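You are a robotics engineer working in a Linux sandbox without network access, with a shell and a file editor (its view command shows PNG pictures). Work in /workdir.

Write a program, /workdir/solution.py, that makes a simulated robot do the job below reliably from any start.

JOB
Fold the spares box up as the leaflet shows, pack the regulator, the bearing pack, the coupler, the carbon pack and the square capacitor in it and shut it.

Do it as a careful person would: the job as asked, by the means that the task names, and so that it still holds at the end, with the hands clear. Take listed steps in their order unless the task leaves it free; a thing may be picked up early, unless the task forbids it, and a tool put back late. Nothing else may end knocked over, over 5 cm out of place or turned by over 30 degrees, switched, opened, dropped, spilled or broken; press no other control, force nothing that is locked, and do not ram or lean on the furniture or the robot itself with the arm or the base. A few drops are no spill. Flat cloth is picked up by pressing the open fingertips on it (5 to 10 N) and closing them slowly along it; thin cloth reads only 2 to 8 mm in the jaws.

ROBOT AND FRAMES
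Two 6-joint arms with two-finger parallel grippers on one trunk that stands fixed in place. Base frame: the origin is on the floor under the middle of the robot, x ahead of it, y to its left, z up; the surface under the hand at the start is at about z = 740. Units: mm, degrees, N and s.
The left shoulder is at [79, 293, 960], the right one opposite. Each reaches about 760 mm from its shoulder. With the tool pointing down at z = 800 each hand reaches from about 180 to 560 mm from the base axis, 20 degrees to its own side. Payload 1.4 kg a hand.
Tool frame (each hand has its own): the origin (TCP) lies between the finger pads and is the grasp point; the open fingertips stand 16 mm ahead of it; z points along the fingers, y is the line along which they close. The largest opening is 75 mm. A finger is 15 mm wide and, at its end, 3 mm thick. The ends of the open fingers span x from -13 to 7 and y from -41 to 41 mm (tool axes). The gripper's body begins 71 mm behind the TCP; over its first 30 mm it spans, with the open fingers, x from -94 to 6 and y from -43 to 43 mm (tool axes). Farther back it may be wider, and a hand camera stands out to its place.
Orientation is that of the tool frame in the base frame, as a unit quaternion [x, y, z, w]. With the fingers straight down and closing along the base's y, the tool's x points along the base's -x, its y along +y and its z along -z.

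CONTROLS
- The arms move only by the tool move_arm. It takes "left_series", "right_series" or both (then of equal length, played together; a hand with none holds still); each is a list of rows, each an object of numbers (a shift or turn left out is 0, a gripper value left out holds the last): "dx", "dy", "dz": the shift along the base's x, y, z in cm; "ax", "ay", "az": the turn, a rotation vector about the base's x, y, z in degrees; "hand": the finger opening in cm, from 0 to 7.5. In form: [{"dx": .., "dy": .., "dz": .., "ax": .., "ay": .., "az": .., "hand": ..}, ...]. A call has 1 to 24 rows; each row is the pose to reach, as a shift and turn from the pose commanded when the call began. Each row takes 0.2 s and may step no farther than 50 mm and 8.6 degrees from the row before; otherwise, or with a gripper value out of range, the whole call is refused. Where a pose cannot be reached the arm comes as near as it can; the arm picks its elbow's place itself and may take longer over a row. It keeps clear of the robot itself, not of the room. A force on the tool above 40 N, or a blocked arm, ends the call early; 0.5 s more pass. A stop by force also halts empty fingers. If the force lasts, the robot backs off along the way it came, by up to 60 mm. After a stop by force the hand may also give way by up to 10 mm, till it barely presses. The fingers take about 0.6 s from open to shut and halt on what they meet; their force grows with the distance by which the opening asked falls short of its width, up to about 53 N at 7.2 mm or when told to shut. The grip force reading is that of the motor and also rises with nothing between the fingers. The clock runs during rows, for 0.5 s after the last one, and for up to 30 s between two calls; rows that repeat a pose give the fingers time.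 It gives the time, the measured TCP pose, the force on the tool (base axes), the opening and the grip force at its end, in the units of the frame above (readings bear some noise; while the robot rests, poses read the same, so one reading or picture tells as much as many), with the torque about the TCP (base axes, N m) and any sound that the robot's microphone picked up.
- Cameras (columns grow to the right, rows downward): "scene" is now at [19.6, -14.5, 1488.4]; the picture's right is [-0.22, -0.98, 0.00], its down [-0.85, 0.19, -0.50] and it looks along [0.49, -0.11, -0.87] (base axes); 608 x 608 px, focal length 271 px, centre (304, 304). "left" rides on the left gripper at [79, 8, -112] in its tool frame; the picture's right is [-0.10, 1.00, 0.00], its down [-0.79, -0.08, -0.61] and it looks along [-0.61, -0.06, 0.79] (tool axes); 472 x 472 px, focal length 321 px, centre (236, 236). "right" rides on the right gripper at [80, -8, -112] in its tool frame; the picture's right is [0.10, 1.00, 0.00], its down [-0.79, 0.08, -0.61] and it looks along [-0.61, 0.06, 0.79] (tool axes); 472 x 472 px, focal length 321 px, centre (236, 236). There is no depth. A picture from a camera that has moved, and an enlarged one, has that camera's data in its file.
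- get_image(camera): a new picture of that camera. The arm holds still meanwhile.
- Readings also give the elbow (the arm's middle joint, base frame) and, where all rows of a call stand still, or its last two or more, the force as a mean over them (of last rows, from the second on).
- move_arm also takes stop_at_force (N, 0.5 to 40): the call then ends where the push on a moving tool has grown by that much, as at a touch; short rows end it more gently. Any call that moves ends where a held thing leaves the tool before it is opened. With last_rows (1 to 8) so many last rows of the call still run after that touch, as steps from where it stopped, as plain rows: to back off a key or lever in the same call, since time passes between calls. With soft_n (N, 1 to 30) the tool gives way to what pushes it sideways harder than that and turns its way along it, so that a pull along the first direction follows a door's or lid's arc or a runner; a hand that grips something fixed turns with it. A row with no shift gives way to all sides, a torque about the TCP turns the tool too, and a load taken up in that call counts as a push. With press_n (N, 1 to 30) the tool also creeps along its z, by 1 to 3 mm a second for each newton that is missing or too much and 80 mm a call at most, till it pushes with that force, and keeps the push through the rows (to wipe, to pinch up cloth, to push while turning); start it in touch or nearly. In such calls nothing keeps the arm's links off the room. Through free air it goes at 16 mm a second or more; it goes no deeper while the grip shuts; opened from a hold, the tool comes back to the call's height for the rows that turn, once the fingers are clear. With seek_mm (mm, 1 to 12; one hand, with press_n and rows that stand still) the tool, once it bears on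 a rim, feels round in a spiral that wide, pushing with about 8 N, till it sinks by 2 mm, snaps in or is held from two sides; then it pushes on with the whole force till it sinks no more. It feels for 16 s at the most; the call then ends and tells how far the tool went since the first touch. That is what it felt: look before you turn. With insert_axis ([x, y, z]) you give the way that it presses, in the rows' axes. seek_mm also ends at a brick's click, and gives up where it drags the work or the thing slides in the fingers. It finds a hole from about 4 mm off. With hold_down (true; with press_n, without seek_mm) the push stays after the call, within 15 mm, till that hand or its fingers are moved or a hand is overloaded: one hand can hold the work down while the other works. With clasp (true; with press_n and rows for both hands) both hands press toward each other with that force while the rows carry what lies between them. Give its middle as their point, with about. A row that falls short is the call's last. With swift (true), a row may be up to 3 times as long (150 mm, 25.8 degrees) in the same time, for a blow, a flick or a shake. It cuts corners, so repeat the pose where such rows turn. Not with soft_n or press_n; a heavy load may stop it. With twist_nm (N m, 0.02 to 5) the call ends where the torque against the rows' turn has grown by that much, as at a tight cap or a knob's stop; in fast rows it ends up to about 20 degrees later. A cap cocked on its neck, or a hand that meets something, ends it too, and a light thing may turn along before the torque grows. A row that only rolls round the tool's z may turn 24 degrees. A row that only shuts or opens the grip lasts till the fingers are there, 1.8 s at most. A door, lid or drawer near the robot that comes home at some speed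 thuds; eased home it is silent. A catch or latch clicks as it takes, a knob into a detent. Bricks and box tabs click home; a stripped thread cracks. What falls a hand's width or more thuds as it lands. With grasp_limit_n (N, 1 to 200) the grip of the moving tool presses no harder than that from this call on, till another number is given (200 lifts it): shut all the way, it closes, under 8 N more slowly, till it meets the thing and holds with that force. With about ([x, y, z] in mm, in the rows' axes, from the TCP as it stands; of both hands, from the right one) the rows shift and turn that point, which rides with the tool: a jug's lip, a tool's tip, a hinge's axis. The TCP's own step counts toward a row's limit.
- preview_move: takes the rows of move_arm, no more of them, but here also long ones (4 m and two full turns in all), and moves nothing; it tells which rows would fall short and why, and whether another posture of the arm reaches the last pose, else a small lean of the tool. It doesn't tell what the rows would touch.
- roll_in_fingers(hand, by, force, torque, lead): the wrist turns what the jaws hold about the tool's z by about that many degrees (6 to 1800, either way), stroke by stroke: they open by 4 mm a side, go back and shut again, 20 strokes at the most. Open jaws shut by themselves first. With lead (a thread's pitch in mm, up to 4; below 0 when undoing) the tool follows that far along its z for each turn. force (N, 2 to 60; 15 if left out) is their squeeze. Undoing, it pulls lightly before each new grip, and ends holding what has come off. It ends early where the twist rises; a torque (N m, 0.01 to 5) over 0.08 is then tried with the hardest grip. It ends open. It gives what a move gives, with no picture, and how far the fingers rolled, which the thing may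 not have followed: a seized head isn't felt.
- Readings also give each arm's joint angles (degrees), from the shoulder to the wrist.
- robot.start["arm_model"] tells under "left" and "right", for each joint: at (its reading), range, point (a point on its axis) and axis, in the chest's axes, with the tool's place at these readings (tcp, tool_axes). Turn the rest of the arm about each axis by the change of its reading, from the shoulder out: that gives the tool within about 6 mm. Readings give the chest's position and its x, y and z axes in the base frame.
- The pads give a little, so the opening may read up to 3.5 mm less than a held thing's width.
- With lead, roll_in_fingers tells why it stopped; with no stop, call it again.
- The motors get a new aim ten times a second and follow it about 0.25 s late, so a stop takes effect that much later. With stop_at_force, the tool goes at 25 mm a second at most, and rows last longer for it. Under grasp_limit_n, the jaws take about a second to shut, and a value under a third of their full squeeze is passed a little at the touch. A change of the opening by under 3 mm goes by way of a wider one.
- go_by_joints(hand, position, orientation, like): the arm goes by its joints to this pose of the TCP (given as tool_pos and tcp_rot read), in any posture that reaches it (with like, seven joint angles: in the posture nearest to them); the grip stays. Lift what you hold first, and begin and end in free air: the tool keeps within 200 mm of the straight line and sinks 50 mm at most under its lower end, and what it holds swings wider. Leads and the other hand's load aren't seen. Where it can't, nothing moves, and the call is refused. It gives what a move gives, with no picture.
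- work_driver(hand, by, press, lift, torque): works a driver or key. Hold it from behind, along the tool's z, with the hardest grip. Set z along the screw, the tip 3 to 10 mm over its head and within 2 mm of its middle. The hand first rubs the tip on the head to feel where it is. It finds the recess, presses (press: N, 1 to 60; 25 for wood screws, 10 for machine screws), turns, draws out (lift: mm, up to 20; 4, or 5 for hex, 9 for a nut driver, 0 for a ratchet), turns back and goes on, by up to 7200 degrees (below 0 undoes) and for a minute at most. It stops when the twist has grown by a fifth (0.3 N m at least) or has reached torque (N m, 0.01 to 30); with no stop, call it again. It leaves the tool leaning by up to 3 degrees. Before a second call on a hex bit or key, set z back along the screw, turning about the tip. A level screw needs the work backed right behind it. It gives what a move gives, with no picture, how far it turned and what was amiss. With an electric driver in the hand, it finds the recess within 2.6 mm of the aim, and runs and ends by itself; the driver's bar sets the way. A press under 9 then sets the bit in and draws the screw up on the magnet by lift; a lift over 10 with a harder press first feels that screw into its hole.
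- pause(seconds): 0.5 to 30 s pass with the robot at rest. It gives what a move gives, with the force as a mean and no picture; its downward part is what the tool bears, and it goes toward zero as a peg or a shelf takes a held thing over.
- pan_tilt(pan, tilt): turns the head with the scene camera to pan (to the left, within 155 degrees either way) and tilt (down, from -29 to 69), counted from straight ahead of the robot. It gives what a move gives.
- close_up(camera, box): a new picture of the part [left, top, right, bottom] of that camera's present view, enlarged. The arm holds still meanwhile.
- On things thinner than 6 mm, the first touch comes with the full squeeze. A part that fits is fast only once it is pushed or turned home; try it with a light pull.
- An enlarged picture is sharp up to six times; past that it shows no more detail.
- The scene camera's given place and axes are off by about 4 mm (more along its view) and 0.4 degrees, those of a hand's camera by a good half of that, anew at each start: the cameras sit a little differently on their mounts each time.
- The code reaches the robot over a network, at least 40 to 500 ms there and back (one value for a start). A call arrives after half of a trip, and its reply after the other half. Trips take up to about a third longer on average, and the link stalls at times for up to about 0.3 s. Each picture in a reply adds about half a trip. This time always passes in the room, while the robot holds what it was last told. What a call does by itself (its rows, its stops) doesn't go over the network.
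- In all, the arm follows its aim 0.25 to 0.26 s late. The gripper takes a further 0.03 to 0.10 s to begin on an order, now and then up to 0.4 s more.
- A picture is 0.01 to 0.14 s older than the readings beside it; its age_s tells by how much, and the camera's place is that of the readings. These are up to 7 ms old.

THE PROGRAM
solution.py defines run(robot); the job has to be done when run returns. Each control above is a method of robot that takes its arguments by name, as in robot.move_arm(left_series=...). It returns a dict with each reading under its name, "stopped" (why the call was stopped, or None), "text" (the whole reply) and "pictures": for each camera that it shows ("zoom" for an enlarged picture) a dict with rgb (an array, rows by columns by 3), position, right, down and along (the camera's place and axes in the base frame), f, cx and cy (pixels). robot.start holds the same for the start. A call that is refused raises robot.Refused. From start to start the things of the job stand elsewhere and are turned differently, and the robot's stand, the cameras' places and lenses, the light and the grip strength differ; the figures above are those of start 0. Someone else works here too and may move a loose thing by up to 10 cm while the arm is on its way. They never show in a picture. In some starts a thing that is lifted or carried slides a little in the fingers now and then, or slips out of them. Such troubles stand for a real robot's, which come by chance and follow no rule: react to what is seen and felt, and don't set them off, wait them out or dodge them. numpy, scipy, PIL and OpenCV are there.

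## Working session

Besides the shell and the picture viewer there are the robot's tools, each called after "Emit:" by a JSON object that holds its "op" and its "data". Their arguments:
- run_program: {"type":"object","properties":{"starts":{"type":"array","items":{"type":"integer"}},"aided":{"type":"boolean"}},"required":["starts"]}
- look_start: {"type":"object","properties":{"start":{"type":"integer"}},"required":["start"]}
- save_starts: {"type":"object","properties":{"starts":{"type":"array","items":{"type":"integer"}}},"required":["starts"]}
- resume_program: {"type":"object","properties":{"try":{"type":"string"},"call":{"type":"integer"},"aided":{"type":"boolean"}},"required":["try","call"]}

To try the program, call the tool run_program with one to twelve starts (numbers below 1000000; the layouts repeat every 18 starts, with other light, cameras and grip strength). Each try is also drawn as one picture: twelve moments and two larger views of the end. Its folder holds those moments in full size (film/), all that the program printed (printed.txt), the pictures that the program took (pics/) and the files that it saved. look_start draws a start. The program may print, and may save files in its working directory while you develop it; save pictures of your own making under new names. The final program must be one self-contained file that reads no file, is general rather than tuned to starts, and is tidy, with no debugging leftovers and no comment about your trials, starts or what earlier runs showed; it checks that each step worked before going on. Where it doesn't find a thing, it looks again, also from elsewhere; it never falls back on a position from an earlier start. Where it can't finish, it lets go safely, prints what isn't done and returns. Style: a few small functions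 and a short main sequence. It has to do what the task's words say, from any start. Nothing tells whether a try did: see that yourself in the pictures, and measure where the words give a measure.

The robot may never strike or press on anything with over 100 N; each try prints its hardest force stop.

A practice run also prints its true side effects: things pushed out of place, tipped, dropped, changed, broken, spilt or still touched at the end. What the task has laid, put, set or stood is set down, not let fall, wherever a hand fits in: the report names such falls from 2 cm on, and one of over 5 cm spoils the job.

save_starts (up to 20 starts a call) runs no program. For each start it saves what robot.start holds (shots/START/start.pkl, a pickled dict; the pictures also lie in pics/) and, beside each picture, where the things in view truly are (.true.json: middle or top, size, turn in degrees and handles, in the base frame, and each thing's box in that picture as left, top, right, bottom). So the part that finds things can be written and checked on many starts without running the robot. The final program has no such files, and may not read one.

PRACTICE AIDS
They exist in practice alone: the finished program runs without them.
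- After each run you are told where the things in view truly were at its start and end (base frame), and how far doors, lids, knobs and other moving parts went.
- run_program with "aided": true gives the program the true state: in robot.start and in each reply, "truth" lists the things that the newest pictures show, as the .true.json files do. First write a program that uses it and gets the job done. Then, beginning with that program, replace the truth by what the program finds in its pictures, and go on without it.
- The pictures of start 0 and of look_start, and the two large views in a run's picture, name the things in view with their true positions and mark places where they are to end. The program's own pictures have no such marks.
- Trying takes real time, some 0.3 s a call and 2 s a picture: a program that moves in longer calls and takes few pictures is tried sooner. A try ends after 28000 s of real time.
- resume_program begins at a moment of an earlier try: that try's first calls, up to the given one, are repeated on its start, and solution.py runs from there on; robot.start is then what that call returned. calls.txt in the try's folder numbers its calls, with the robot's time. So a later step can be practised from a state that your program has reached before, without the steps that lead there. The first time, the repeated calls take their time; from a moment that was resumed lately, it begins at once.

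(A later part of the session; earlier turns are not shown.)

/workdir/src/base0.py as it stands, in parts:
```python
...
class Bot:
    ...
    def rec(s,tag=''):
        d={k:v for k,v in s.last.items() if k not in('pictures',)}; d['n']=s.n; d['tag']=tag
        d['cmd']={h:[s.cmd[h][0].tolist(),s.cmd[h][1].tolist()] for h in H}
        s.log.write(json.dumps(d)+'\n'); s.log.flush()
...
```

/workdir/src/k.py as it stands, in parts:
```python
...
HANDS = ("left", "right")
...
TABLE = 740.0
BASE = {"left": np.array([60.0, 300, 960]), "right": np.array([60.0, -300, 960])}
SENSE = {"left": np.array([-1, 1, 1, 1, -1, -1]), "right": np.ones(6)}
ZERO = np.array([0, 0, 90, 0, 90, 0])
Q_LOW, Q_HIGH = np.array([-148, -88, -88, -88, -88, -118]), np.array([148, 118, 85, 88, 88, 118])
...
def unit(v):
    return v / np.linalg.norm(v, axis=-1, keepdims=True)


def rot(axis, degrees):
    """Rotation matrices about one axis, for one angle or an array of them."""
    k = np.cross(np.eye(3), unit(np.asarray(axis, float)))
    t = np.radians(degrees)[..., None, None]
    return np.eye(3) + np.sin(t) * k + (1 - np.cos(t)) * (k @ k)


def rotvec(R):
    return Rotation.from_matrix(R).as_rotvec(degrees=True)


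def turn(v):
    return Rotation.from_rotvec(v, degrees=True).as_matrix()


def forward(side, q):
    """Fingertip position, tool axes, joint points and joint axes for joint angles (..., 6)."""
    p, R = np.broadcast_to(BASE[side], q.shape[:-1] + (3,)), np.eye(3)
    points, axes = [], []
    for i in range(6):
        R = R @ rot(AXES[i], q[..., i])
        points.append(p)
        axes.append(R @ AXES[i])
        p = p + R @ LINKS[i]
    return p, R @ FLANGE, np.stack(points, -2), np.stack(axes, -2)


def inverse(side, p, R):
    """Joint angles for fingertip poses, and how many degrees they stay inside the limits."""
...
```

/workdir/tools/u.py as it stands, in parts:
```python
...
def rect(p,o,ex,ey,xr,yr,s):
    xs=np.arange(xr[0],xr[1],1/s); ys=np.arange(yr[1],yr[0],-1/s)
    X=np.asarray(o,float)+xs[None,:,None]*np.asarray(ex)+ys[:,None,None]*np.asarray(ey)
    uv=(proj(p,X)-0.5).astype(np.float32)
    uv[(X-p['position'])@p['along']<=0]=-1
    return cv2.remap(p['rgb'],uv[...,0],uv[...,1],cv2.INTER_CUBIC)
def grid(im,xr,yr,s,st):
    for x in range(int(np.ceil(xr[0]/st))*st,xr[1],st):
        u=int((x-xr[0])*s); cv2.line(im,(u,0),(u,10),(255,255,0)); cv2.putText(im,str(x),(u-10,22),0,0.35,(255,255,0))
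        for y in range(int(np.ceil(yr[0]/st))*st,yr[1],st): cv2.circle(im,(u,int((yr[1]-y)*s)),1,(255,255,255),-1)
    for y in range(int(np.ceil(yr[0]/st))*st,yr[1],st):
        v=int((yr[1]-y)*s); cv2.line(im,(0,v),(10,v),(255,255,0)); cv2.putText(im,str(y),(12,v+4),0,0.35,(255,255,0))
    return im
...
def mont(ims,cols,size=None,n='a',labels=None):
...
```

```bash
cd /workdir; cat > /tmp/t.py <<'E'
import json,re
exec(open('src/k.py').read())
np.set_printoptions(precision=1,suppress=True,linewidth=200)
L=[json.loads(l) for l in open('runs/016_start0/probe.jsonl')]
# tool-frame spheres, origin fingertip
g=37.5
TS=[('tip',0,g+2,-6,7),('tip',0,-g-2,-6,7),('f1',-8,g+5,-28,14),('f1',-8,-g-5,-28,14),('f2',-22,g+8,-58,24),('f2',-22,-g-8,-58,24),('f3',-65,g+8,-72,20),('f3',-65,-g-8,-72,20),
('b',-14,24,-102,26),('b',-14,-24,-102,26),('b',-74,24,-102,26),('b',-74,-24,-102,26),('m',-44,0,-140,34),('cam',80,0,-128,18),('st',40,0,-130,10)]
def sph(h,p,R):
    q,_=inverse(h,p,R); _,_,P,A=forward(h,q)
    S=[(n,p+R@np.array([x,y,z]),r) for n,x,y,z,r in TS]
    S+=[('j5',P[4],34),('j5a',P[4]+35*A[4],28),('j5b',P[4]-35*A[4],28),('j4',P[3],36),('j4a',P[3]+25*A[3],30),('j4b',P[3]-25*A[3],30)]+[('fore',P[3]+(P[2]-P[3])*t,36) for t in (.2,.4,.6,.8,1)]
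    return [s[0] for s in S],np.array([s[1] for s in S]),np.array([s[2] for s in S])
res=[]
for d in L:
    m=re.findall(r'\(row (\d+): the arm would meet the (other|robot)',d['t']); two=len(d['P'])==2
    m=[int(a) for a,b in m if (b=='other')==two]
    if not m and 'short' in d['t']: continue
    k=min(m)-1 if m else 23
    if k==0: continue
    def cl(k):
        S=[sph(h,np.array(d['P'][h][k]),np.array(d['R'][h])) for h in d['P']]
        if two:
            D=np.linalg.norm(S[0][1][:,None]-S[1][1],axis=2)-S[0][2][:,None]-S[1][2]; i,j=np.unravel_index(D.argmin(),D.shape); return D.min(),'-'.join(sorted([S[0][0][i],S[1][0][j]]))
        n,c,r=S[0]; D=np.linalg.norm(c-np.clip(c,[-70,-410,880],[156,410,893]),axis=1)-r; return D.min(),n[D.argmin()]+('^' if c[D.argmin(),2]>887 else 'v')
    res.append((two,bool(m),*cl(k),cl(k-1)[0]))
for two in (1,0):
    for hit in (1,0):
        R=[r for r in res if r[0]==two and r[1]==hit]; print('two',two,'hit',hit,len(R))
        for n in sorted({r[3] for r in R}):
            v=np.array([((r[2]+r[4])/2 if hit else r[2]) for r in R if r[3]==n]); print('  ',n,len(v),np.percentile(v,[0,20,50,80,100]).round() if hit else v.min().round(),end=';' if not hit else '\n')
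        print()
E
python3 /tmp/t.py
```

```text
two 1 hit 1 75
   b-b 10 [-38. -30. -14.   9.  23.]
   b-cam 5 [-32. -27.  -3.   9.  40.]
   b-f2 9 [-40. -30. -18.  -2.   5.]
   b-f3 9 [-38. -34. -26.   6.  50.]
   b-j5b 2 [29. 31. 33. 35. 37.]
   b-m 3 [-41. -40. -39. -33. -30.]
   b-st 2 [-25. -25. -24. -24. -24.]
   cam-f2 2 [-31. -30. -28. -26. -25.]
   cam-j5 2 [-31. -27. -21. -15. -11.]
   cam-j5b 3 [17. 19. 23. 23. 24.]
   cam-m 3 [-25. -23. -20. -17. -16.]
   f1-f2 2 [-4. -3. -1.  1.  2.]
   f2-f2 5 [-27. -26. -24.   2.  17.]
   f2-f3 5 [-26. -17.  -9.  33.  33.]
   f3-f3 2 [-11.  -9.  -5.  -2.   0.]
   f3-j5 2 [-27. -22. -15.  -7.  -3.]
   f3-j5b 3 [23. 23. 24. 26. 27.]
   f3-st 1 [1. 1. 1. 1. 1.]
   f3-tip 1 [-13. -13. -13. -13. -13.]
   j4a-j4b 2 [41. 41. 41. 41. 42.]
   j4b-j5b 2 [34. 36. 39. 42. 44.]

two 1 hit 0 166
   b-b 32 -46.0;   b-cam 11 -28.0;   b-f2 24 -44.0;   b-f3 20 -44.0;   b-j5a 1 -32.0;   b-m 6 -51.0;   b-st 1 -24.0;   cam-cam 1 -23.0;   cam-f3 1 -12.0;   cam-j5 1 -39.0;   cam-j5a 1 -41.0;   cam-m 5 -35.0;   cam-st 1 -12.0;   f1-f1 2 -13.0;   f1-f2 7 -24.0;   f1-tip 1 -9.0;   f2-f2 9 -35.0;   f2-f3 8 -37.0;   f2-tip 1 -16.0;   f3-f3 1 -26.0;   f3-m 2 -35.0;   f3-st 1 -16.0;   fore-fore 5 -54.0;   fore-j4 3 -54.0;   fore-j4a 1 -52.0;   fore-j4b 3 -49.0;   j4-j4 1 -59.0;   j4a-j4a 1 -43.0;   j4a-j4b 1 -47.0;   j4b-j4b 1 -42.0;   j5-j5a 1 -56.0;   j5-j5b 1 -50.0;   j5-m 4 -57.0;   j5a-m 1 -44.0;   j5b-j5b 1 -44.0;   j5b-m 2 -46.0;   m-m 1 -51.0;   m-st 2 -37.0;
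two 0 hit 1 107
   b^ 2 [16. 17. 19. 21. 22.]
   bv 13 [14. 18. 22. 27. 29.]
   cam^ 21 [-18. -16.  -2.  10.  22.]
   camv 32 [-18.   1.  17.  30.  41.]
   f2v 4 [11. 12. 13. 32. 57.]
   f3^ 1 [5. 5. 5. 5. 5.]
   f3v 9 [-12.  -2.   5.  17.  24.]
   j4^ 1 [-3. -3. -3. -3. -3.]
   j4a^ 1 [28. 28. 28. 28. 28.]
   j4b^ 1 [-9. -9. -9. -9. -9.]
   j5^ 1 [2. 2. 2. 2. 2.]
   j5a^ 11 [-17. -13.  -1.  27.  51.]
   j5av 6 [-25.  -8.  -5.   6.   6.]
   j5v 2 [-12. -10.  -9.  -7.  -6.]
   m^ 2 [ 6.  7.  8. 10. 10.]

two 0 hit 0 3
   cam^ 3 -18.0;
```

```bash
cd /workdir; python3 - <<'E'
s=open('/tmp/t.py').read()
s=s.replace(",('cam',80,0,-128,18),('st',40,0,-130,10)","")
a=s.index('res=[]'); b=s.index('for two in')
s=s[:a]+'''
res=[]
Q={'left':[21.8, 21.3, 85.6, 72.0, 90.9, 21.2],'right':[13.5, 18.0, 90.2, 71.0, 89.7, 12.9]}
S0={h:sph(h,*forward(h,(np.array(Q[h])-ZERO)*SENSE[h])[:2]) for h in Q}
for d in L:
  for h in d['P']:
    m=re.search(h+r' hand would fall short[^(]*\\(row (\\d+): (the arm would meet the )?(\\w+)',d['t'])
    k=int(m[1])-1 if m else 23
    if k==0: continue
    def cl(k,two):
        S=[sph(h,np.array(d['P'][h][k]),np.array(d['R'][h])),S0['left' if h=='right' else 'right']]
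        if two:
            D=np.linalg.norm(S[0][1][:,None]-S[1][1],axis=2)-S[0][2][:,None]-S[1][2]; i,j=np.unravel_index(D.argmin(),D.shape); return D.min(),'-'.join(sorted([S[0][0][i][:2],S[1][0][j][:2]]))
        n,c,r=S[0]; D=np.linalg.norm(c-np.clip(c,[-70,-410,880],[156,410,893]),axis=1)-r; return D.min(),n[D.argmin()]+('^' if c[D.argmin(),2]>887 else 'v')
    for two in (1,0):
        if m and m[3]==('robot','other')[two]: res.append((two,True,*cl(k,two),cl(k-1,two)[0]))
        else: res.append((two,False,*min(cl(j,two) for j in range(0,k,2)),0))
'''+s[b:]
open('/tmp/t.py','w').write(s)
E
python3 /tmp/t.py
```

```text
two 1 hit 1 92
   b-f1 7 [ 64.  92. 109. 119. 154.]
   b-f2 9 [122. 145. 194. 204. 206.]
   b-f3 1 [178. 178. 178. 178. 178.]
   b-ti 4 [ 66.  69.  92. 115. 118.]
   f1-f2 3 [180. 181. 183. 188. 192.]
   f1-f3 2 [109. 124. 146. 168. 182.]
   f1-j5 14 [ -5.  34.  86. 112. 158.]
   f1-ti 1 [136. 136. 136. 136. 136.]
   f2-f2 1 [155. 155. 155. 155. 155.]
   f2-f3 3 [125. 138. 156. 177. 191.]
   f2-j4 11 [ 16.  84. 100. 144. 179.]
   f2-j5 18 [ 48.  82. 108. 158. 218.]
   f2-ti 7 [ 98. 158. 167. 211. 234.]
   f3-j4 3 [122. 125. 131. 144. 153.]
   f3-j5 1 [136. 136. 136. 136. 136.]
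   f3-ti 6 [ 70.  95. 110. 123. 171.]
   j5-ti 1 [19. 19. 19. 19. 19.]

two 1 hit 0 546
   b-f1 27 31.0;   b-f2 39 81.0;   b-f3 1 51.0;   b-j4 2 -19.0;   b-ti 38 31.0;   f1-f1 1 258.0;   f1-f2 16 131.0;   f1-f3 17 69.0;   f1-j5 26 -28.0;   f1-ti 4 193.0;   f2-f2 11 194.0;   f2-f3 12 141.0;   f2-j4 54 -6.0;   f2-j5 128 -22.0;   f2-ti 51 44.0;   f3-j4 42 11.0;   f3-j5 7 40.0;   f3-ti 50 52.0;   j5-ti 13 -11.0;   ti-ti 7 171.0;
two 0 hit 1 110
   b^ 10 [-8.  3. 15. 27. 60.]
   bv 34 [10. 16. 23. 37. 82.]
   f2v 9 [11. 14. 21. 55. 68.]
   f3^ 1 [5. 5. 5. 5. 5.]
   f3v 9 [-12.  -2.   5.  17.  24.]
   j4^ 1 [-3. -3. -3. -3. -3.]
   j4a^ 2 [28. 40. 57. 75. 87.]
   j4b^ 1 [-9. -9. -9. -9. -9.]
   j5^ 1 [2. 2. 2. 2. 2.]
   j5a^ 27 [-17.  -1.  37.  73.  89.]
   j5av 10 [-25. -10.   0.  66.  96.]
   j5v 2 [-12. -10.  -9.  -7.  -6.]
   m^ 3 [ 6.  6.  6.  9. 10.]

two 0 hit 0 528
   b^ 40 14.0;   bv 85 16.0;   f1v 7 53.0;   f2v 72 19.0;   f3^ 1 117.0;   f3v 34 -1.0;   fore^ 46 128.0;   j4^ 1 137.0;   j4a^ 9 14.0;   j4b^ 10 36.0;   j5^ 1 -19.0;   j5a^ 209 -19.0;   j5av 11 2.0;   m^ 1 10.0;   tipv 1 181.0;
```

```bash
cd /workdir; python3 - <<'E'
s=open('/tmp/t.py').read()
s=s[:s.index('res=[]')].replace("('m',-44,0,-140,34)","('m',-44,0,-140,34),('cam',80,0,-128,18),('st',40,0,-130,10)")
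exec(s)
def cl(d,i,j):
    S=[sph(h,np.array(d['P'][h][k]),np.array(d['R'][h])) for h,k in (('left',i),('right',j))]
    D=np.linalg.norm(S[0][1][:,None]-S[1][1],axis=2)-S[0][2][:,None]-S[1][2]; return int(D.min())
for d in L[:26]:
    print([cl(d,k,k) for k in range(0,24,3)],re.sub(r'(\d+)(, \d+)*, (\d+)',r'\1..\3',d['t']).replace('hand would fall short','').replace('the arm would meet the','')[:150].replace('\n','|'))
E
```

```text
[137, 100, 66, 35, 0, -24, -12, -12] every row is in reach
[103, 69, 40, 8, -22, -28, -34, -40] every row is in reach
[144, 115, 92, 68, 30, -8, -19, -14] every row is in reach
[230, 192, 154, 116, 81, 47, 16, -11] every row is in reach
[176, 139, 101, 65, 28, -8, -26, -29] every row is in reach
[57, 27, -9, -48, -31, -61, -45, -41] left : row 1..8 (row 1:  robot's body; short by 23.0 mm and 8.0 degrees; another posture of the arm reaches the last pose)|right : row 7 (row 7:  othe
[228, 190, 152, 114, 78, 46, 28, 11] every row is in reach
[141, 106, 73, 44, 17, -9, -33, -30] every row is in reach
[198, 160, 123, 87, 54, 28, 20, -6] every row is in reach
[178, 139, 101, 62, 24, -10, -28, -30] left : row 1..24 (row 1:  robot's body; short by 38.0 mm and 5.0 degrees; another posture of the arm reaches the last pose)
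[143, 107, 71, 33, -3, -28, -31, -31] left : row 1..18 (row 1:  robot's body; short by 5.0 mm and 5.0 degrees; another posture of the arm reaches the last pose)
[131, 93, 55, 19, -8, -37, -37, -46] left : row 1..17 (row 1:  robot's body; short by 29.0 mm and 5.0 degrees; another posture of the arm reaches the last pose)
[211, 189, 151, 113, 77, 44, 25, -3] left : row 1..24 (row 1:  robot's body; short by 88.0 mm and 44.0 degrees; another posture of the arm reaches the last pose)
[122, 84, 46, 9, -21, -36, -39, -44] right : row 1..17 (row 1:  robot's body; short by 16.0 mm and 2.0 degrees; no clear posture reaches the last pose from here; it does with the tool tur
[140, 104, 69, 38, 5, -21, -32, -36] left : row 23 (row 23:  other arm; short by 3.0 mm and 0.0 degrees; no clear posture reaches the last pose from here; it does with the tool turned by 
[121, 88, 52, 18, -9, -27, -37, -5] every row is in reach
[227, 189, 150, 112, 74, 37, 8, 1] every row is in reach
[163, 125, 87, 50, 15, -23, -28, -40] every row is in reach
[234, 195, 157, 119, 82, 47, 17, -4] left : row 1..17 (row 1:  robot's body; short by 58.0 mm and 32.0 degrees; another posture of the arm reaches the last pose)
[136, 98, 60, 25, -10, -23, -42, -32] left : row 23 (row 23:  other arm; short by 5.0 mm and 0.0 degrees; no clear posture reaches the last pose from here; it does with the tool turned by 
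[142, 103, 66, 29, -7, -31, -46, -47] right : row 11 (row 11:  other arm; short by 6.0 mm and 0.0 degrees; another posture of the arm reaches the last pose)
[231, 198, 166, 137, 108, 69, 32, -1] every row is in reach
[176, 138, 100, 64, 31, -1, -30, -43] every row is in reach
[149, 111, 74, 39, 8, -25, -26, -26] every row is in reach
[183, 145, 107, 68, 30, -5, -29, -39] left : row 16 (row 16:  other arm; short by 6.0 mm and 0.0 degrees; another posture of the arm reaches the last pose)
[155, 117, 78, 39, 0, -37, -47, -46] left : row 11 (row 11:  other arm; short by 4.0 mm and 0.0 degrees; another posture of the arm reaches the last pose)
```

```bash
cd /workdir; mkdir -p src/old; mv src/base0.py src/kin.py src/mot1.py src/e[1-5].py src/old/; cat > src/box.py <<'E'


def span(x0, x1, y0, y1):
    return [(x0, y0), (x1, y0), (x1, y1), (x0, y1)]


def both_halves(half):
    return half + [(-x, y) for x, y in half[::-1]]


# The flat blank, x to its right side and y to the lid: panel, parent, way out of the parent, crease, outline.
CARD = 3.0
PANELS = {
    "floor": (None, Y, 0, span(-91.5, 91.5, -81.5, 81.5)),
    "front wall": ("floor", -Y, 81.5, span(-92.5, 92.5, -129.6, -81.5)),
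    "wall top": ("front wall", -Y, 129.6, span(-89.3, 89.3, -136.2, -129.6)),
    "inner wall": ("wall top", -Y, 136.2,
                   both_halves([(32, -183), (35, -186), (66, -186), (69, -183), (86, -183), (89, -136.2)])),
    "back wall": ("floor", Y, 81.5, span(-92.5, 92.5, 81.5, 129.6)),
    "lid": ("back wall", Y, 129.6, span(-86.5, 86.5, 129.6, 282.6)),
    "tuck flap": ("lid", Y, 282.6, both_halves([(83, 282.6), (71, 324)])),
}
for _hand, _x in (("right", 1), ("left", -1)):
    for _name, _parent, _out, _crease, _outline in (
            ("side", "floor", X * _x, 91.5, span(91.5, 139.8, -78.2, 78.2)),
            ("front ear", _hand + " side", -Y, 78.2,
             [(95.3, -138.7), (128.5, -138.7), (138, -118), (138, -78.2), (95, -78.2)]),
            ("back ear", _hand + " side", Y, 78.2, [(95, 78.2), (138, 78.2), (138, 114), (128, 134), (95, 134)]),
            ("lid wing", "lid", X * _x, 86.5, [(86.5, 136), (95, 138), (102.5, 143), (110, 150.5), (119, 163.5),
                                               (127.4, 180), (127.4, 261.5), (86.5, 278)])):
        PANELS[f"{_hand} {_name}"] = (_parent, _out, _crease, [(x * _x, y) for x, y in _outline[::_x]])
NAMES = list(PANELS)
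SLOTS = [span(32, 68.5, -78.2, -73), span(-68.5, -32, -78.2, -73)]

# The estimated state: box place and turn, crease angles, each arm's joint errors, the scene camera's error.
PLACE = [0, 1, 2]
ANGLE = {name: 2 + i for i, name in enumerate(NAMES) if i}
ERROR = {name: list(range(17 + 6 * i, 23 + 6 * i)) for i, name in enumerate(HANDS + ("scene",))}


def panel_frames(state):
    """For each panel the turn and shift that take its flat coordinates into the room."""
    frames = {"floor": (rot(Z, state[2]), np.array([state[0], state[1], TABLE + CARD / 2]))}
    for name in NAMES[1:]:
        parent, out, crease, _ = PANELS[name]
        R, t = frames[parent]
        fold = rot(np.cross(out, Z), state[ANGLE[name]])
        frames[name] = R @ fold, t + R @ (out - fold @ out) * crease
    return frames


def outline_points(outline, step):
    """Points along a polygon and their outward normals."""
    corners = np.c_[np.array(outline, float), np.zeros(len(outline))]
    for a, b in zip(corners, np.roll(corners, -1, 0)):
        n = int(np.linalg.norm(b - a) / step)
        for k in range(n):
            yield a + (b - a) * (k + 0.5) / n, unit(np.cross(b - a, Z))


def draw_blank():
    """A map of the flat blank at 2 cells a mm that holds each panel's number, and -1 beside the card."""
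    cells = np.full((1400, 1400), -1, np.int32)
    for i, outline in [(i, PANELS[name][3]) for i, name in enumerate(NAMES)] + [(-1, slot) for slot in SLOTS]:
        cv2.fillPoly(cells, [np.round(np.array(outline) * 2 + 700).astype(np.int32)], i)
    return cells


BLANK = draw_blank()


def panel_at(flat):
    cell = np.clip(np.round(flat[..., :2] * 2 + 700), 0, 1399).astype(int)
    return BLANK[cell[..., 1], cell[..., 0]]


RIM = [(i, p, n) for i, name in enumerate(NAMES) for p, n in outline_points(PANELS[name][3], 4.5)]
RIM += [(0, p, -n) for slot in SLOTS for p, n in outline_points(slot, 4.5)]
RIM_PANEL, RIM_POINT, RIM_NORMAL = map(np.array, zip(*RIM))
RIM_CUT = panel_at(RIM_POINT + 1.2 * RIM_NORMAL) < 0


def on_panels(state, panel, flat):
    R, t = map(np.array, zip(*panel_frames(state).values()))
    return np.einsum("nij,nj->ni", R[panel], flat) + t[panel]


def card_hits(state, eye, points):
    """For each panel, the share of the way from the eye to each point at which the sight line meets it."""
    hits = []
    for i, (R, t) in enumerate(panel_frames(state).values()):
        start, way = (eye - t) @ R, (points - eye) @ R
        share = -start[2] / (way[:, 2] + 1e-9)
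        hits.append(np.where((share > 0) & (panel_at(start + way * share[:, None]) == i), share, np.inf))
    return np.array(hits)
E
cat > src/rig.py <<'E'


Step = namedtuple("Step", "tip axes width force", defaults=(np.zeros(3),))
STIFFNESS = np.radians([80, 80, 80, 10, 10, 10]) * 1000
FRICTION = np.array([0.42, 1.2, 1.1, 1.15, 1.05, 0.9])


class Trouble(Exception):
    """A step did not work."""


def joint_load(side, q, force):
    """How far the soft joints must be aimed past their place to push with this force at the fingertips."""
    tip, _, points, axes = forward(side, q)
    return np.cross(axes, tip - points) @ force / STIFFNESS


def friction_scale(q):
    reach = np.hypot(*(forward("left", q)[2][4] - BASE["left"])[:2])
    return np.array([1, np.interp(reach, [330, 500], [1, 1.6]), 1, 1, 1, 1])


class Arm:
    """What one arm reads and what it was last told."""

    def __init__(self, side, reply):
        self.side, self.friction, self.way = side, FRICTION.copy(), np.zeros(6)
        self.read(reply)
        self.width = self.opening
        self.relax()

    def read(self, reply):
        self.axes = Rotation.from_quat(reply[self.side + "_tcp_rot"]).as_matrix()
        self.tcp = np.array(reply[self.side + "_tool_pos"])
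        self.q = inverse(self.side, self.tcp + 16 * self.axes[:, 2], self.axes)[0]
        self.opening = reply[self.side + "_width"]
        self.force = np.array(reply[self.side + "_ft_force"])

    def relax(self):
        self.goal, self.load, self.told, self.aim = self.q, np.zeros(6), self.q, (self.tcp, self.axes)

    def aims(self, goal, load, width, count):
        """Joint aims and openings on the way to a goal, each set ahead by the friction and the load."""
        for share in np.arange(1, count + 1) / count:
            q = self.goal + (goal - self.goal) * share
            self.way = np.clip(self.way + (goal - self.goal) / count / 0.15, -1, 1)
            told = q + self.way * self.friction * friction_scale(q) + self.load + (load - self.load) * share
            told = np.clip(told, Q_LOW + 0.5, Q_HIGH - 0.5)
            for between in np.linspace(self.told, told, rows_between(self.side, self.told, told, 44, 8) + 1)[1:]:
                yield between, self.width + (width - self.width) * share
            self.told = told
        self.goal, self.load, self.width = goal, load, width

    def rows(self, aims):
        """Rows for move_arm."""
        rows, (start, start_axes) = [], self.aim
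        for q, width in aims:
            tip, axes = forward(self.side, q)[:2]
            self.aim = tip - 16 * axes[:, 2], axes
            values = *(self.aim[0] - start) / 10, *rotvec(axes @ start_axes.T), np.clip(width / 10, 0, 7.5)
            rows.append(dict(zip(("dx", "dy", "dz", "ax", "ay", "az", "hand"), map(float, values))))
        return rows


def rows_between(side, a, b, mm, degrees):
    tip, axes = forward(side, np.array([a, b]))[:2]
    angle = max(np.linalg.norm(rotvec(axes[1] @ axes[0].T)), np.abs(a - b).max())
    return int(max(np.linalg.norm(tip[1] - tip[0]) / mm, angle / degrees)) + 1


class Rig:
    """The robot, and what is known of it and of the box."""

    def __init__(self, robot):
        self.robot = robot
        self.arms = {side: Arm(side, robot.start) for side in HANDS}
        self.state = np.zeros(35)
        self.spread = np.diag(np.r_[10, 10, 3, np.full(14, 0.1), np.tile([1, 1, 1, 1.5, 1.5, 1.5], 2),
                                    4, 4, 6, 0.4, 0.4, 0.4] ** 2)

    def doubt(self, index, by):
        self.spread[index, index] += np.square(by)

    def joints(self, side):
        return self.arms[side].q + self.state[ERROR[side]]

    def tool(self, side):
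        return Step(*forward(side, self.joints(side))[:2], self.arms[side].opening)

    def read(self, reply):
        for arm in self.arms.values():
            arm.read(reply)

    def move(self, side, steps, pace=30, grip=200, rest=0):
        """Take a hand through the steps at so many mm a row."""
        arm, aims = self.arms[side], []
        for step in steps:
            q = inverse(side, step.tip, step.axes)[0]
            goal, load = q - self.state[ERROR[side]], joint_load(side, q, step.force)
            count = rows_between(side, arm.goal + arm.load / 3, goal + load / 3, pace, min(7, pace / 2))
            aims += arm.aims(goal, load, step.width, count)
        aims += aims[-1:] * rest
        for i in range(0, len(aims), 24):
            reply = self.robot.move_arm(**{side + "_series": arm.rows(aims[i:i + 24])}, grasp_limit_n=grip)
            self.read(reply)
            if reply["stopped"] or "out of reach" in reply["text"]:
                raise Trouble(f"the {side} arm was stopped: {reply['text'][-400:]}")
E
cat > src/see.py <<'E'


class View:
    """One picture with its camera, whose place is corrected by the estimated errors."""

    def __init__(self, rig, camera, picture):
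        self.camera, self.rgb, self.f = camera, np.asarray(picture["rgb"]), picture["f"]
        self.centre = np.array([picture["cx"], picture["cy"]]) - 0.5
        self.eye = np.array(picture["position"], float)
        self.axes = np.array([picture["right"], picture["down"], picture["along"]]).T
        self.q = {side: rig.arms[side].q for side in HANDS}
        self.balls = {side: balls(side, rig.joints(side), rig.arms[side].opening) for side in HANDS}
        if camera in HANDS:
            tip, axes = forward(camera, self.q[camera])[:2]
            self.eye, self.axes = (self.eye - tip) @ axes, axes.T @ self.axes
        smooth = cv2.GaussianBlur(self.rgb.astype(np.float32), (0, 0), 0.8)
        self.light = smooth.sum(2) + 20
        self.brown = (smooth[..., 0] - smooth[..., 2]) / self.light

    def pose(self, state):
        error = state[ERROR[self.camera]]
        if self.camera == "scene":
            return self.eye + error[:3], turn(error[3:]) @ self.axes
        tip, axes = forward(self.camera, self.q[self.camera] + error)[:2]
        return tip + axes @ self.eye, axes @ self.axes

    def project(self, state, points):
        eye, axes = self.pose(state)
        local = (points - eye) @ axes
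        return self.centre + self.f * local[..., :2] / np.maximum(local[..., 2:], 1)

    def hidden(self, state):
        """The pixels that the robot itself may cover."""
        mask = np.zeros(self.light.shape, np.uint8)
        eye, axes = self.pose(state)
        for side, (centres, radii) in self.balls.items():
            for centre, radius in zip(centres, radii):
                if side != self.camera and (centre - eye) @ axes[:, 2] > radius + 15:
                    ring = self.project(state, centre + (radius + 8) * SPHERE)
                    cv2.fillConvexPoly(mask, cv2.convexHull(ring.astype(np.int32)), 1)
        if self.camera == "scene":
            plate = np.c_[span(-70, 162, -415, 415), np.full(4, 893)]
            cv2.fillConvexPoly(mask, self.project(state, plate).astype(np.int32), 1)
        else:
            dark = cv2.morphologyEx((self.light < 190).astype(np.uint8), cv2.MORPH_OPEN, np.ones((7, 7)))
            mask |= cv2.dilate(dark, np.ones((9, 9)))
        return mask


SPHERE = unit(np.array([p for p in np.ndindex(4, 4, 4)]) - 1.5)
FINGER_BALLS = np.array([[0, 2, -7, 7], [-8, 4, -28, 14], [-22, 8, -58, 24], [-65, 8, -72, 20]])
HAND_BALLS = np.array([[-14, 24, -102, 26], [-14, -24, -102, 26], [-74, 24, -102, 26], [-74, -24, -102, 26],
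                       [-44, 0, -140, 34], [80, 0, -128, 24], [40, 0, -130, 14]])


def balls(side, q, width):
    """Centres and radii of balls that cover an arm, fingers first."""
    tip, R, points, axes = forward(side, q)
    centres = [tip + R @ (x, y * s, z) + R[..., 1] * np.asarray(width)[..., None] * s / 2
               for x, y, z, _ in FINGER_BALLS for s in (1, -1)]
    centres += [tip + R @ ball[:3] for ball in HAND_BALLS]
    shoulder, elbow, wrist, hub = (points[..., i, :] for i in range(1, 5))
    centres += [hub, hub - 60 * axes[..., 4, :], wrist + 25 * axes[..., 3, :], wrist - 25 * axes[..., 3, :]]
    centres += [wrist + (elbow - wrist) * t for t in (0.2, 0.4, 0.6, 0.8, 1)]
    centres += [elbow + (shoulder - elbow) * t for t in (0.25, 0.5, 0.75, 1)]
    radii = np.r_[FINGER_BALLS[:, 3].repeat(2), HAND_BALLS[:, 3], 36, 38, 38, 38, 42, 45, 50, 60, 65, 50, 50, 50, 55]
    return np.stack(centres, -2), radii


def sample(image, pixels, outside):
    pixels = pixels.astype(np.float32)
    return cv2.remap(image, pixels[..., 0], pixels[..., 1], cv2.INTER_LINEAR, borderValue=outside)


def visible_rim(view, state):
    """The rim points in sight, each on the face that forms the outline, with its normal in the picture."""
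    eye = view.pose(state)[0]
    at = lambda shift: on_panels(state, RIM_PANEL, RIM_POINT + shift)
    middle = at(0)
    sight = unit(middle - eye)
    outward = unit(np.cross(at(np.cross(Z, RIM_NORMAL)) - middle, sight))
    outward *= np.sign(((at(RIM_NORMAL) - middle) * outward).sum(1))[:, None]
    up = ((at(Z) - middle) * outward).sum(1)[:, None]
    ahead = ((at(RIM_NORMAL) - middle) * outward).sum(1)[:, None]
    shift = CARD / 2 * np.where(RIM_CUT[:, None], np.sign(up) * Z, up * Z + ahead * RIM_NORMAL)
    point = at(shift)
    pixels = view.project(state, point)
    normal = unit(view.project(state, point + outward) - pixels + 1e-9)
    first = np.minimum(*[card_hits(state, eye, point + outward * mm).min(0) for mm in (0.7, 3.5)])
    return RIM_POINT + shift, pixels, normal, first


def match_rim(view, state, hidden, reach):
    """Pairs of a point on the card's outline and the edge found for it within so many pixels."""
    flat, pixels, normal, behind = visible_rim(view, state)
    along = np.arange(-reach - 1, reach + 1.1, 0.5)
    line = pixels[:, None] + along[:, None] * normal[:, None]
    brown = np.where(sample(hidden, line, 1) > 0, np.nan, sample(view.brown, line, np.nan))
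    drop = np.nan_to_num(brown[:, :-4] - brown[:, 4:])
    found = (drop.max(1) > 0.03) & np.isinf(behind) & ~np.isnan(brown[:, len(along) // 2])
    edge = pixels + along[drop.argmax(1) + 2, None] * normal
    return RIM_PANEL[found], flat[found], edge[found], normal[found]


def fit(rig, views):
    """Update the state so that the card's outline lies on the edges in the pictures."""
    prior, weight = rig.state.copy(), np.linalg.inv(rig.spread)
    state, masks = prior.copy(), [view.hidden(prior) for view in views]
    for reach in (30, 22, 15, 10, 7, 5, 3, 3):
        matches = [match_rim(view, state, mask, reach) for view, mask in zip(views, masks)]
        miss = lambda s: np.concatenate([((view.project(s, on_panels(s, panel, flat)) - edge) * normal).sum(1)
                                         for view, (panel, flat, edge, normal) in zip(views, matches)])
        base = miss(state)
        slope = np.array([(miss(state + 0.01 * e) - base) / 0.01 for e in np.eye(len(state))]).T
        change = np.zeros(len(state))
        for scale in np.geomspace(reach, max(0.7, reach / 8), 6):
            trust = slope.T / (1 + ((base + slope @ change) / scale) ** 2) / max(3, reach) ** 2
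            change = np.linalg.solve(trust @ slope + weight, weight @ (prior - state) - trust @ base)
        state += change
    rig.state, rig.spread = state, np.linalg.inv(trust @ slope + weight)
    return np.sum(np.abs(base + slope @ change) < 1.5)


def scene_view(rig, points):
    """An enlarged picture from the head that holds these points."""
    pixels = rig.overview.project(rig.state, points)
    size = len(rig.overview.rgb)
    side = int(np.clip(np.ptp(pixels, axis=0).max() + 24, size / 6, size))
    left, top = np.clip((pixels.min(0) + pixels.max(0) - side) / 2, 0, size - side).astype(int).tolist()
    reply = rig.robot.close_up(camera="scene", box=[left, top, left + side, top + side])
    return View(rig, "scene", reply["pictures"]["zoom"])


def look(rig, *cameras):
    views = []
    for camera in cameras:
        if camera == "scene":
            views.append(scene_view(rig, on_panels(rig.state, RIM_PANEL, RIM_POINT)))
        else:
            rig.doubt(ERROR[camera], [0.2, 0.2, 0.2, 0.35, 0.35, 0.35])
            views.append(View(rig, camera, rig.robot.get_image(camera=camera)["pictures"][camera]))
    return fit(rig, views)
E
cat > src/dev.py <<'E'


# ---- development only
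import pickle, json, copy
np.set_printoptions(precision=1, suppress=True, linewidth=200)
class Spy:
    def __init__(s, robot, n=0): s.r=robot; s.n=n; s.start=robot.start; s.Refused=robot.Refused; s.T={}; s.log=open('log.jsonl','w'); s.note(robot.start)
    def note(s, r):
        s.fresh={t['name']:t for t in r.get('truth',[])}; s.T.update(s.fresh); s.last=r
    def __getattr__(s, name):
        def f(**k):
            s.n+=1; r=getattr(s.r,name)(**k)
            if name!='preview_move':
                s.note(r); d={a:v for a,v in r.items() if a!='pictures'}; d.update(n=s.n,call=name)
                if 'rig' in s.__dict__: d['arms']={h:{a:getattr(x,a) for a in('goal','load','told','way','friction')} for h,x in s.rig.arms.items()}; d['state']=s.rig.state
                s.log.write(json.dumps(d,default=lambda a:a.tolist())+'\n'); s.log.flush()
            return r
        return f
def short(n): return ''.join(w[0] for w in n.split())
def true_state(rig):
    T=rig.robot.fresh; s=rig.state.copy()
    if 'spares box' in T: b=T['spares box']; s[:3]=*b['centre'][:2],s[2]+(b['yaw']-s[2]+180)%360-180
    for n,i in ANGLE.items():
        if 'spares box '+n in T: s[i]=T['spares box '+n]['now']
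    return s
def cheat(rig):
    scene_view(rig,on_panels(true_state(rig),RIM_PANEL,RIM_POINT)); rig.state=true_state(rig)
    rig.spread[:17]=0; rig.spread[:,:17]=0; rig.doubt(list(range(17)),[.5,.5,.4]+[.2 if 'spares box '+n in rig.robot.fresh else 3 for n in NAMES[1:]])
def tell(rig,tag='',side=None):
    T=rig.robot.fresh; b=T.get('spares box',{}); x=''
    if side: a=rig.arms[side]; x=f"w{a.opening} F{np.round(a.force)} dp{rot(Z,-rig.state[2])@(forward(side,a.q)[0]-forward(side,a.goal)[0])}"
    print(f"[{rig.robot.n}] {tag} {x} box {[int(v) for v in b.get('centre',[])]} {b.get('yaw')} t{b.get('tilt')} "+' '.join(f"{short(n[11:])}={t['now']:.0f}" for n,t in sorted(T.items()) if abs(t.get('now',0))>1.5))
def mark(rig):
    d={k:v for k,v in rig.__dict__.items() if k not in('robot','arms','overview')}
    pickle.dump((d,{h:a.__dict__ for h,a in rig.arms.items()},rig.overview.__dict__),open(f'rig{rig.robot.n}.pkl','wb')); print('MARK',rig.robot.n)
def begin(robot,saved=None):
    rig=Rig.__new__(Rig)
    if saved:
        import glob
        d,arms,ov=pickle.load(open(glob.glob('/workdir/runs/%s*/rig%d.pkl'%saved)[0],'rb')); rig.__dict__.update(d); rig.robot=Spy(robot,saved[1]); rig.arms={}
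        for h in arms: rig.arms[h]=Arm.__new__(Arm); rig.arms[h].__dict__.update(arms[h])
        rig.overview=View.__new__(View); rig.overview.__dict__.update(ov)
    else:
        rig.__init__(Spy(robot)); rig.overview=View(rig,'scene',robot.start['pictures']['scene'])
    rig.robot.rig=rig
    return rig
E
sed -i '1s/.*/from collections import namedtuple\nfrom itertools import product\n\nimport cv2\nimport numpy as np/' src/k.py; head -8 src/k.py
python3 - <<'E'
import sys; sys.path.insert(0,'/workdir/tools')
from u import *
import pickle
ims=[]
for s in range(18):
    p=pickle.load(open(f'/workdir/shots/{s}/start.pkl','rb'))['pictures']['scene']; p={k:(np.array(v) if isinstance(v,list) else v) for k,v in p.items()}
    r=2**-.5
    if s in(0,3,8,12,15,16): ims.append(grid(rect(p,[0,0,740],[r,-r,0],[r,r,0],(50,850),(-350,700),0.6),(50,850),(-350,700),.6,100))
mont(ims,3,None)
E
```

```text
from collections import namedtuple
from itertools import product

import cv2
import numpy as np
from scipy.spatial.transform import Rotation

HANDS = ("left", "right")
```

View /workdir/view/a.png

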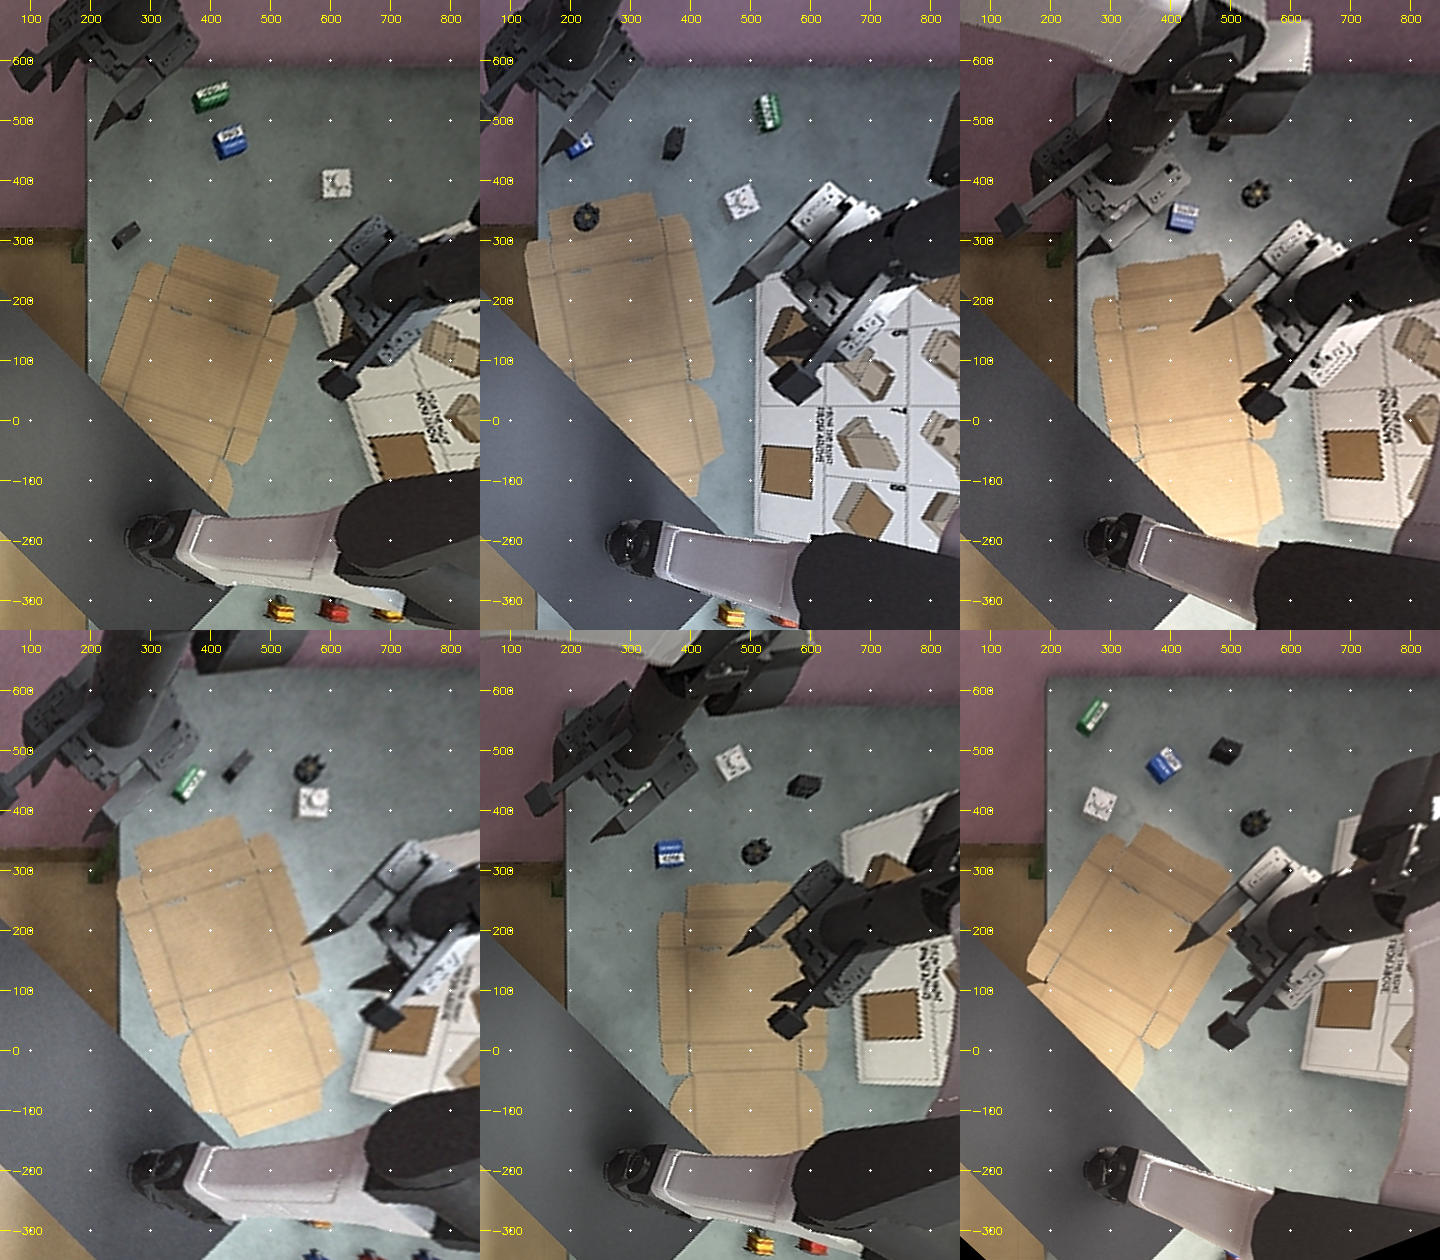

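```bash
cd /workdir; cat > src/plan.py <<'E'


def other(side):
    return HANDS[side == "left"]


def to_block(points, low, high):
    return np.linalg.norm(points - np.clip(points, low, high), axis=-1)


def freedom(rig, side, q, width, avoid=None, beside=None):
    """The least room, in mm, that an arm has at these joint angles: to the robot, the room and what it must avoid."""
    centres, radii = balls(side, q, width)
    room = np.minimum(to_block(centres[..., :-4, :], (-70, -410, 880), (156, 410, 893)) - 22 - radii[:-4],
                      rig.room.distance(centres[..., :-4, :]) - radii[:-4]).min(-1)
    room = np.minimum(room, 3 * (centres[..., 4:, 2] - TABLE - radii[4:] + 5).min(-1))
    for spots, size in filter(None, (avoid, beside)):
        gaps = cdist(centres.reshape(-1, 3), spots) - size
        room = np.minimum(room, (gaps.min(1).reshape(centres.shape[:-1]) - radii).min(-1))
    return room


def card_spots(state, but=()):
    """The rims of the raised panels, as things to keep clear of."""
    spots = on_panels(state, RIM_PANEL[::3], RIM_POINT[::3])
    keep = (spots[:, 2] > TABLE + 8) & ~np.isin(RIM_PANEL[::3], [NAMES.index(name) for name in but])
    return (spots[keep], -6) if keep.any() else None


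def ease(rig, side, paths, avoid=None, beside=None):
    """For paths of equal length: how easily the arm takes each, from 0 (just so) to 20 (with room to spare)."""
    tips, axes, widths = (np.array([[step[i] for step in path] for path in paths]) for i in range(3))
    q, slack = inverse(side, tips, axes)
    return np.minimum(np.minimum(2 * (slack - 2), freedom(rig, side, q, widths, avoid, beside)).min(-1), 20)


def standing(rig, side):
    return balls(side, rig.joints(side), rig.arms[side].opening)


def raised(step, by):
    return step._replace(tip=step.tip + by * Z, force=np.zeros(3))


def travel(rig, side, goal):
    """Take a hand through free air to a pose, by the lowest way that is clear."""
    start, end = rig.joints(side), inverse(side, goal.tip, goal.axes)[0]
    ways, shares = [], np.linspace(0, 1, 13)[1:, None]
    for lift, swing in product((0, 6, 12, 20, 30, 42), (0, 15, 35)):
        detour = np.array([swing * np.sign(BASE[side][1]), -lift, -lift / 4, lift / 2, 0, 0])
        q = start + (end - start) * np.clip(shares * 1.5 - 0.25, 0, 1) + detour * np.sin(np.pi * shares) ** 0.8
        q = np.clip(q, Q_LOW + 2, Q_HIGH - 2)
        room = freedom(rig, side, q, np.full(len(q), goal.width), card_spots(rig.state), standing(rig, other(side)))
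        ways.append((np.sum(np.minimum(room - 25, 0) ** 2) + lift + swing, q))
    q = min(ways, key=lambda way: way[0])[1]
    rig.move(side, [Step(*forward(side, row)[:2], goal.width) for row in q], pace=40)


def park(rig, side):
    q = np.array([8 * np.sign(BASE[side][1]) - 15, -25, 15, 55, 0, 0])
    travel(rig, side, Step(*forward(side, q)[:2], rig.arms[side].width))
E
cat > src/fold.py <<'E'


class Stance(namedtuple("Stance", "side name along flip skew")):
    """How a hand stands at a panel's crease, its jaws closing across it."""

    def placer(self, state):
        """A maker of steps: a fingertip (1 outer, -1 inner, 0 between) so far out from the crease and so far up."""
        parent, out, crease, _ = PANELS[self.name]
        R, t = panel_frames(state)[parent]
        axis = np.cross(out, Z)
        origin = t + R @ (out * crease + np.abs(axis) * self.along + Z * 6 * abs(np.sin(np.radians(self.skew))))
        upright = rot(out, self.skew) @ np.c_[-axis * self.flip, out * self.flip, -Z]
        plane = R @ np.c_[out, Z]

        def step(place, lean, width, finger=0, force=(0, 0), gap=None):
            axes = R @ rot(axis, -lean) @ upright
            shift = axes[:, 1] * self.flip * finger * (width if gap is None else gap) / 2
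            return Step(origin + plane @ place - shift, axes, width, plane @ force)
        return step


def polar(radius, degrees):
    return radius * np.array([np.cos(np.radians(degrees)), np.sin(np.radians(degrees))])


def depth_of(name):
    _, out, crease, outline = PANELS[name]
    return max(np.array(outline) @ out[:2]) - crease


def peel_path(at, depth, angle):
    """Pin the card beside the crease with one fingertip, squeeze the flap's edge with the other and roll it up."""
    edge = polar(depth, angle)[0]
    return [[at((edge + 9, 45), 6, 75, 1)],
            [at((edge + 9, 10), 6, 75, 1), at((edge + 9, -1.5), 6, 75, 1, (0, -3)),
             at((edge - 2, -1.5), 6, 75, 1, (-2, -3))],
            [at((edge - 1, -1.5), 6 - i, 75 - 3.5 * i, 1, (0, -22), max(62, 75 - 3.5 * i)) for i in range(7)]
            + [at((edge - 63, 1.5), lean, 50, -1, (0, -22), 62) for lean in (-3, -10, -17, -24)],
            [at((edge - 63, 4), -20, 70, -1), at((edge - 63, 45), 0, 75, -1)]]


def bend_path(at, depth, angle, goal):
    """Take the raised flap between the jaws and turn it about its crease."""
    lean = np.clip(85 - angle, -15, 28)
    edge, down = polar(depth, angle), polar(1, 270 - lean)
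    bite = min(22, (edge[1] - 0.5) / -down[1])
    under = edge + bite * down
    leans = np.linspace(lean, 90 - goal, 9)
    return [[at(under + (12, 55), lean, 45, 1)],
            [at(under + (12, 0), lean, 45, 1), at(under + (1, 0), lean, 30, 1), at(under + (1, 2), lean, 8, 1)],
            [at(polar(depth - bite, 90 - a), a, 0) for a in leans],
            [at(polar(depth - bite, goal - 20), 110 - goal, 0), at(polar(depth - bite, goal - 22), 112 - goal, 30)],
            [at(polar(depth + 35, goal - 22), 112 - goal, 30)]]


SPOTS = {"side": (-50, -25, 0, 25, 50), "wing": (195, 220, 245), "flap": (-45, -20, 0, 20, 45),
         "wall": (-50, -15, 0, 15, 50)}


def best_stance(rig, name, path, sides=HANDS):
    """The easiest stance at a panel for a path."""
    found = []
    family = [n for n in NAMES if name in (n, PANELS[n][0])]
    for side in sides:
        stances = [Stance(side, name, *how) for how in product(SPOTS[name[-4:]], (1, -1), (0, 6, -6, 13, -13, 20, -20))]
        paths = [sum(path(stance.placer(rig.state)), []) for stance in stances]
        scores = ease(rig, side, paths, card_spots(rig.state, family))
        found += [(score - abs(stance.skew) / 2 - abs(stance.along - np.mean(SPOTS[name[-4:]])) / 30, score, stance) for score, stance in zip(scores, stances)]
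    print(max(found))
    return max(found)[2]
E
cat > src/e.py <<'E'
class Room:
    def __init__(s,wall,a,b): r=2**-.5; s.U=np.array([r,r,0]); s.V=np.array([r,-r,0]); s.wall=wall; s.a=a[0]*s.V+a[1]*s.U+TABLE*Z; s.e=unit(b[0]*s.V+b[1]*s.U+TABLE*Z-s.a); s.up=unit(np.cross(s.e,Z)*.5+Z*.87); s.R=np.c_[s.e,s.up,np.cross(s.e,s.up)]
    def distance(s,p): return np.minimum(s.wall-p@s.U,to_block((p-s.a)@s.R,(0,0,0),(420,300,0)))
def flap(rig,name,goal=112):
    D=depth_of(name); i=ANGLE[name]
    for k in range(3):
        if rig.state[i]>8: break
        path=lambda at:peel_path(at,D,rig.state[i]); st=best_stance(rig,name,path,('right',)); h=st.side
        travel(rig,h,path(st.placer(rig.state))[0][0]); print('fit',look(rig,h),rig.state[ERROR[h]])
        for g,pace in zip(path(st.placer(rig.state))[1:],(8,14,20)): rig.move(h,g,pace,grip=15); tell(rig,'peel',h)
        cheat(rig)
    path=lambda at:bend_path(at,D,rig.state[i],goal); st=best_stance(rig,name,path,('right',)); h=st.side
    travel(rig,h,path(st.placer(rig.state))[0][0]); print('fit',look(rig,h),rig.state[ERROR[h]])
    for g,pace in zip(path(st.placer(rig.state))[1:],(8,12,12,20)): rig.move(h,g,pace,rest=1); tell(rig,'bend',h); rig.robot.get_image(camera=h)
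    cheat(rig); tell(rig)
def run(robot):
    rig=begin(robot); rig.room=Room(625,(615,-35),(690,380))
    try:
        rig.state=true_state(rig)
        for h in HANDS: park(rig,h)
        cheat(rig); rig.robot.get_image(camera='scene')
        flap(rig,'right side'); flap(rig,'left side')
        del rig.room; mark(rig)
    except Trouble as e: print(e)
E
sed -i 's/^from scipy.spatial.transform import Rotation/from scipy.spatial.distance import cdist\n&/' src/k.py
cat > b.sh <<'E'
cd /workdir; cat src/k.py src/box.py src/rig.py src/see.py src/plan.py src/fold.py src/dev.py src/e.py > solution.py; python3 -c "
import runpy; runpy.run_path('solution.py')"
E
sh b.sh; sed -i 's/np.sin(np.pi \* shares) \*\* 0.8/np.abs(np.sin(np.pi * shares)) ** 0.8/' src/plan.py; sh b.sh
```

```text
(no output)
```

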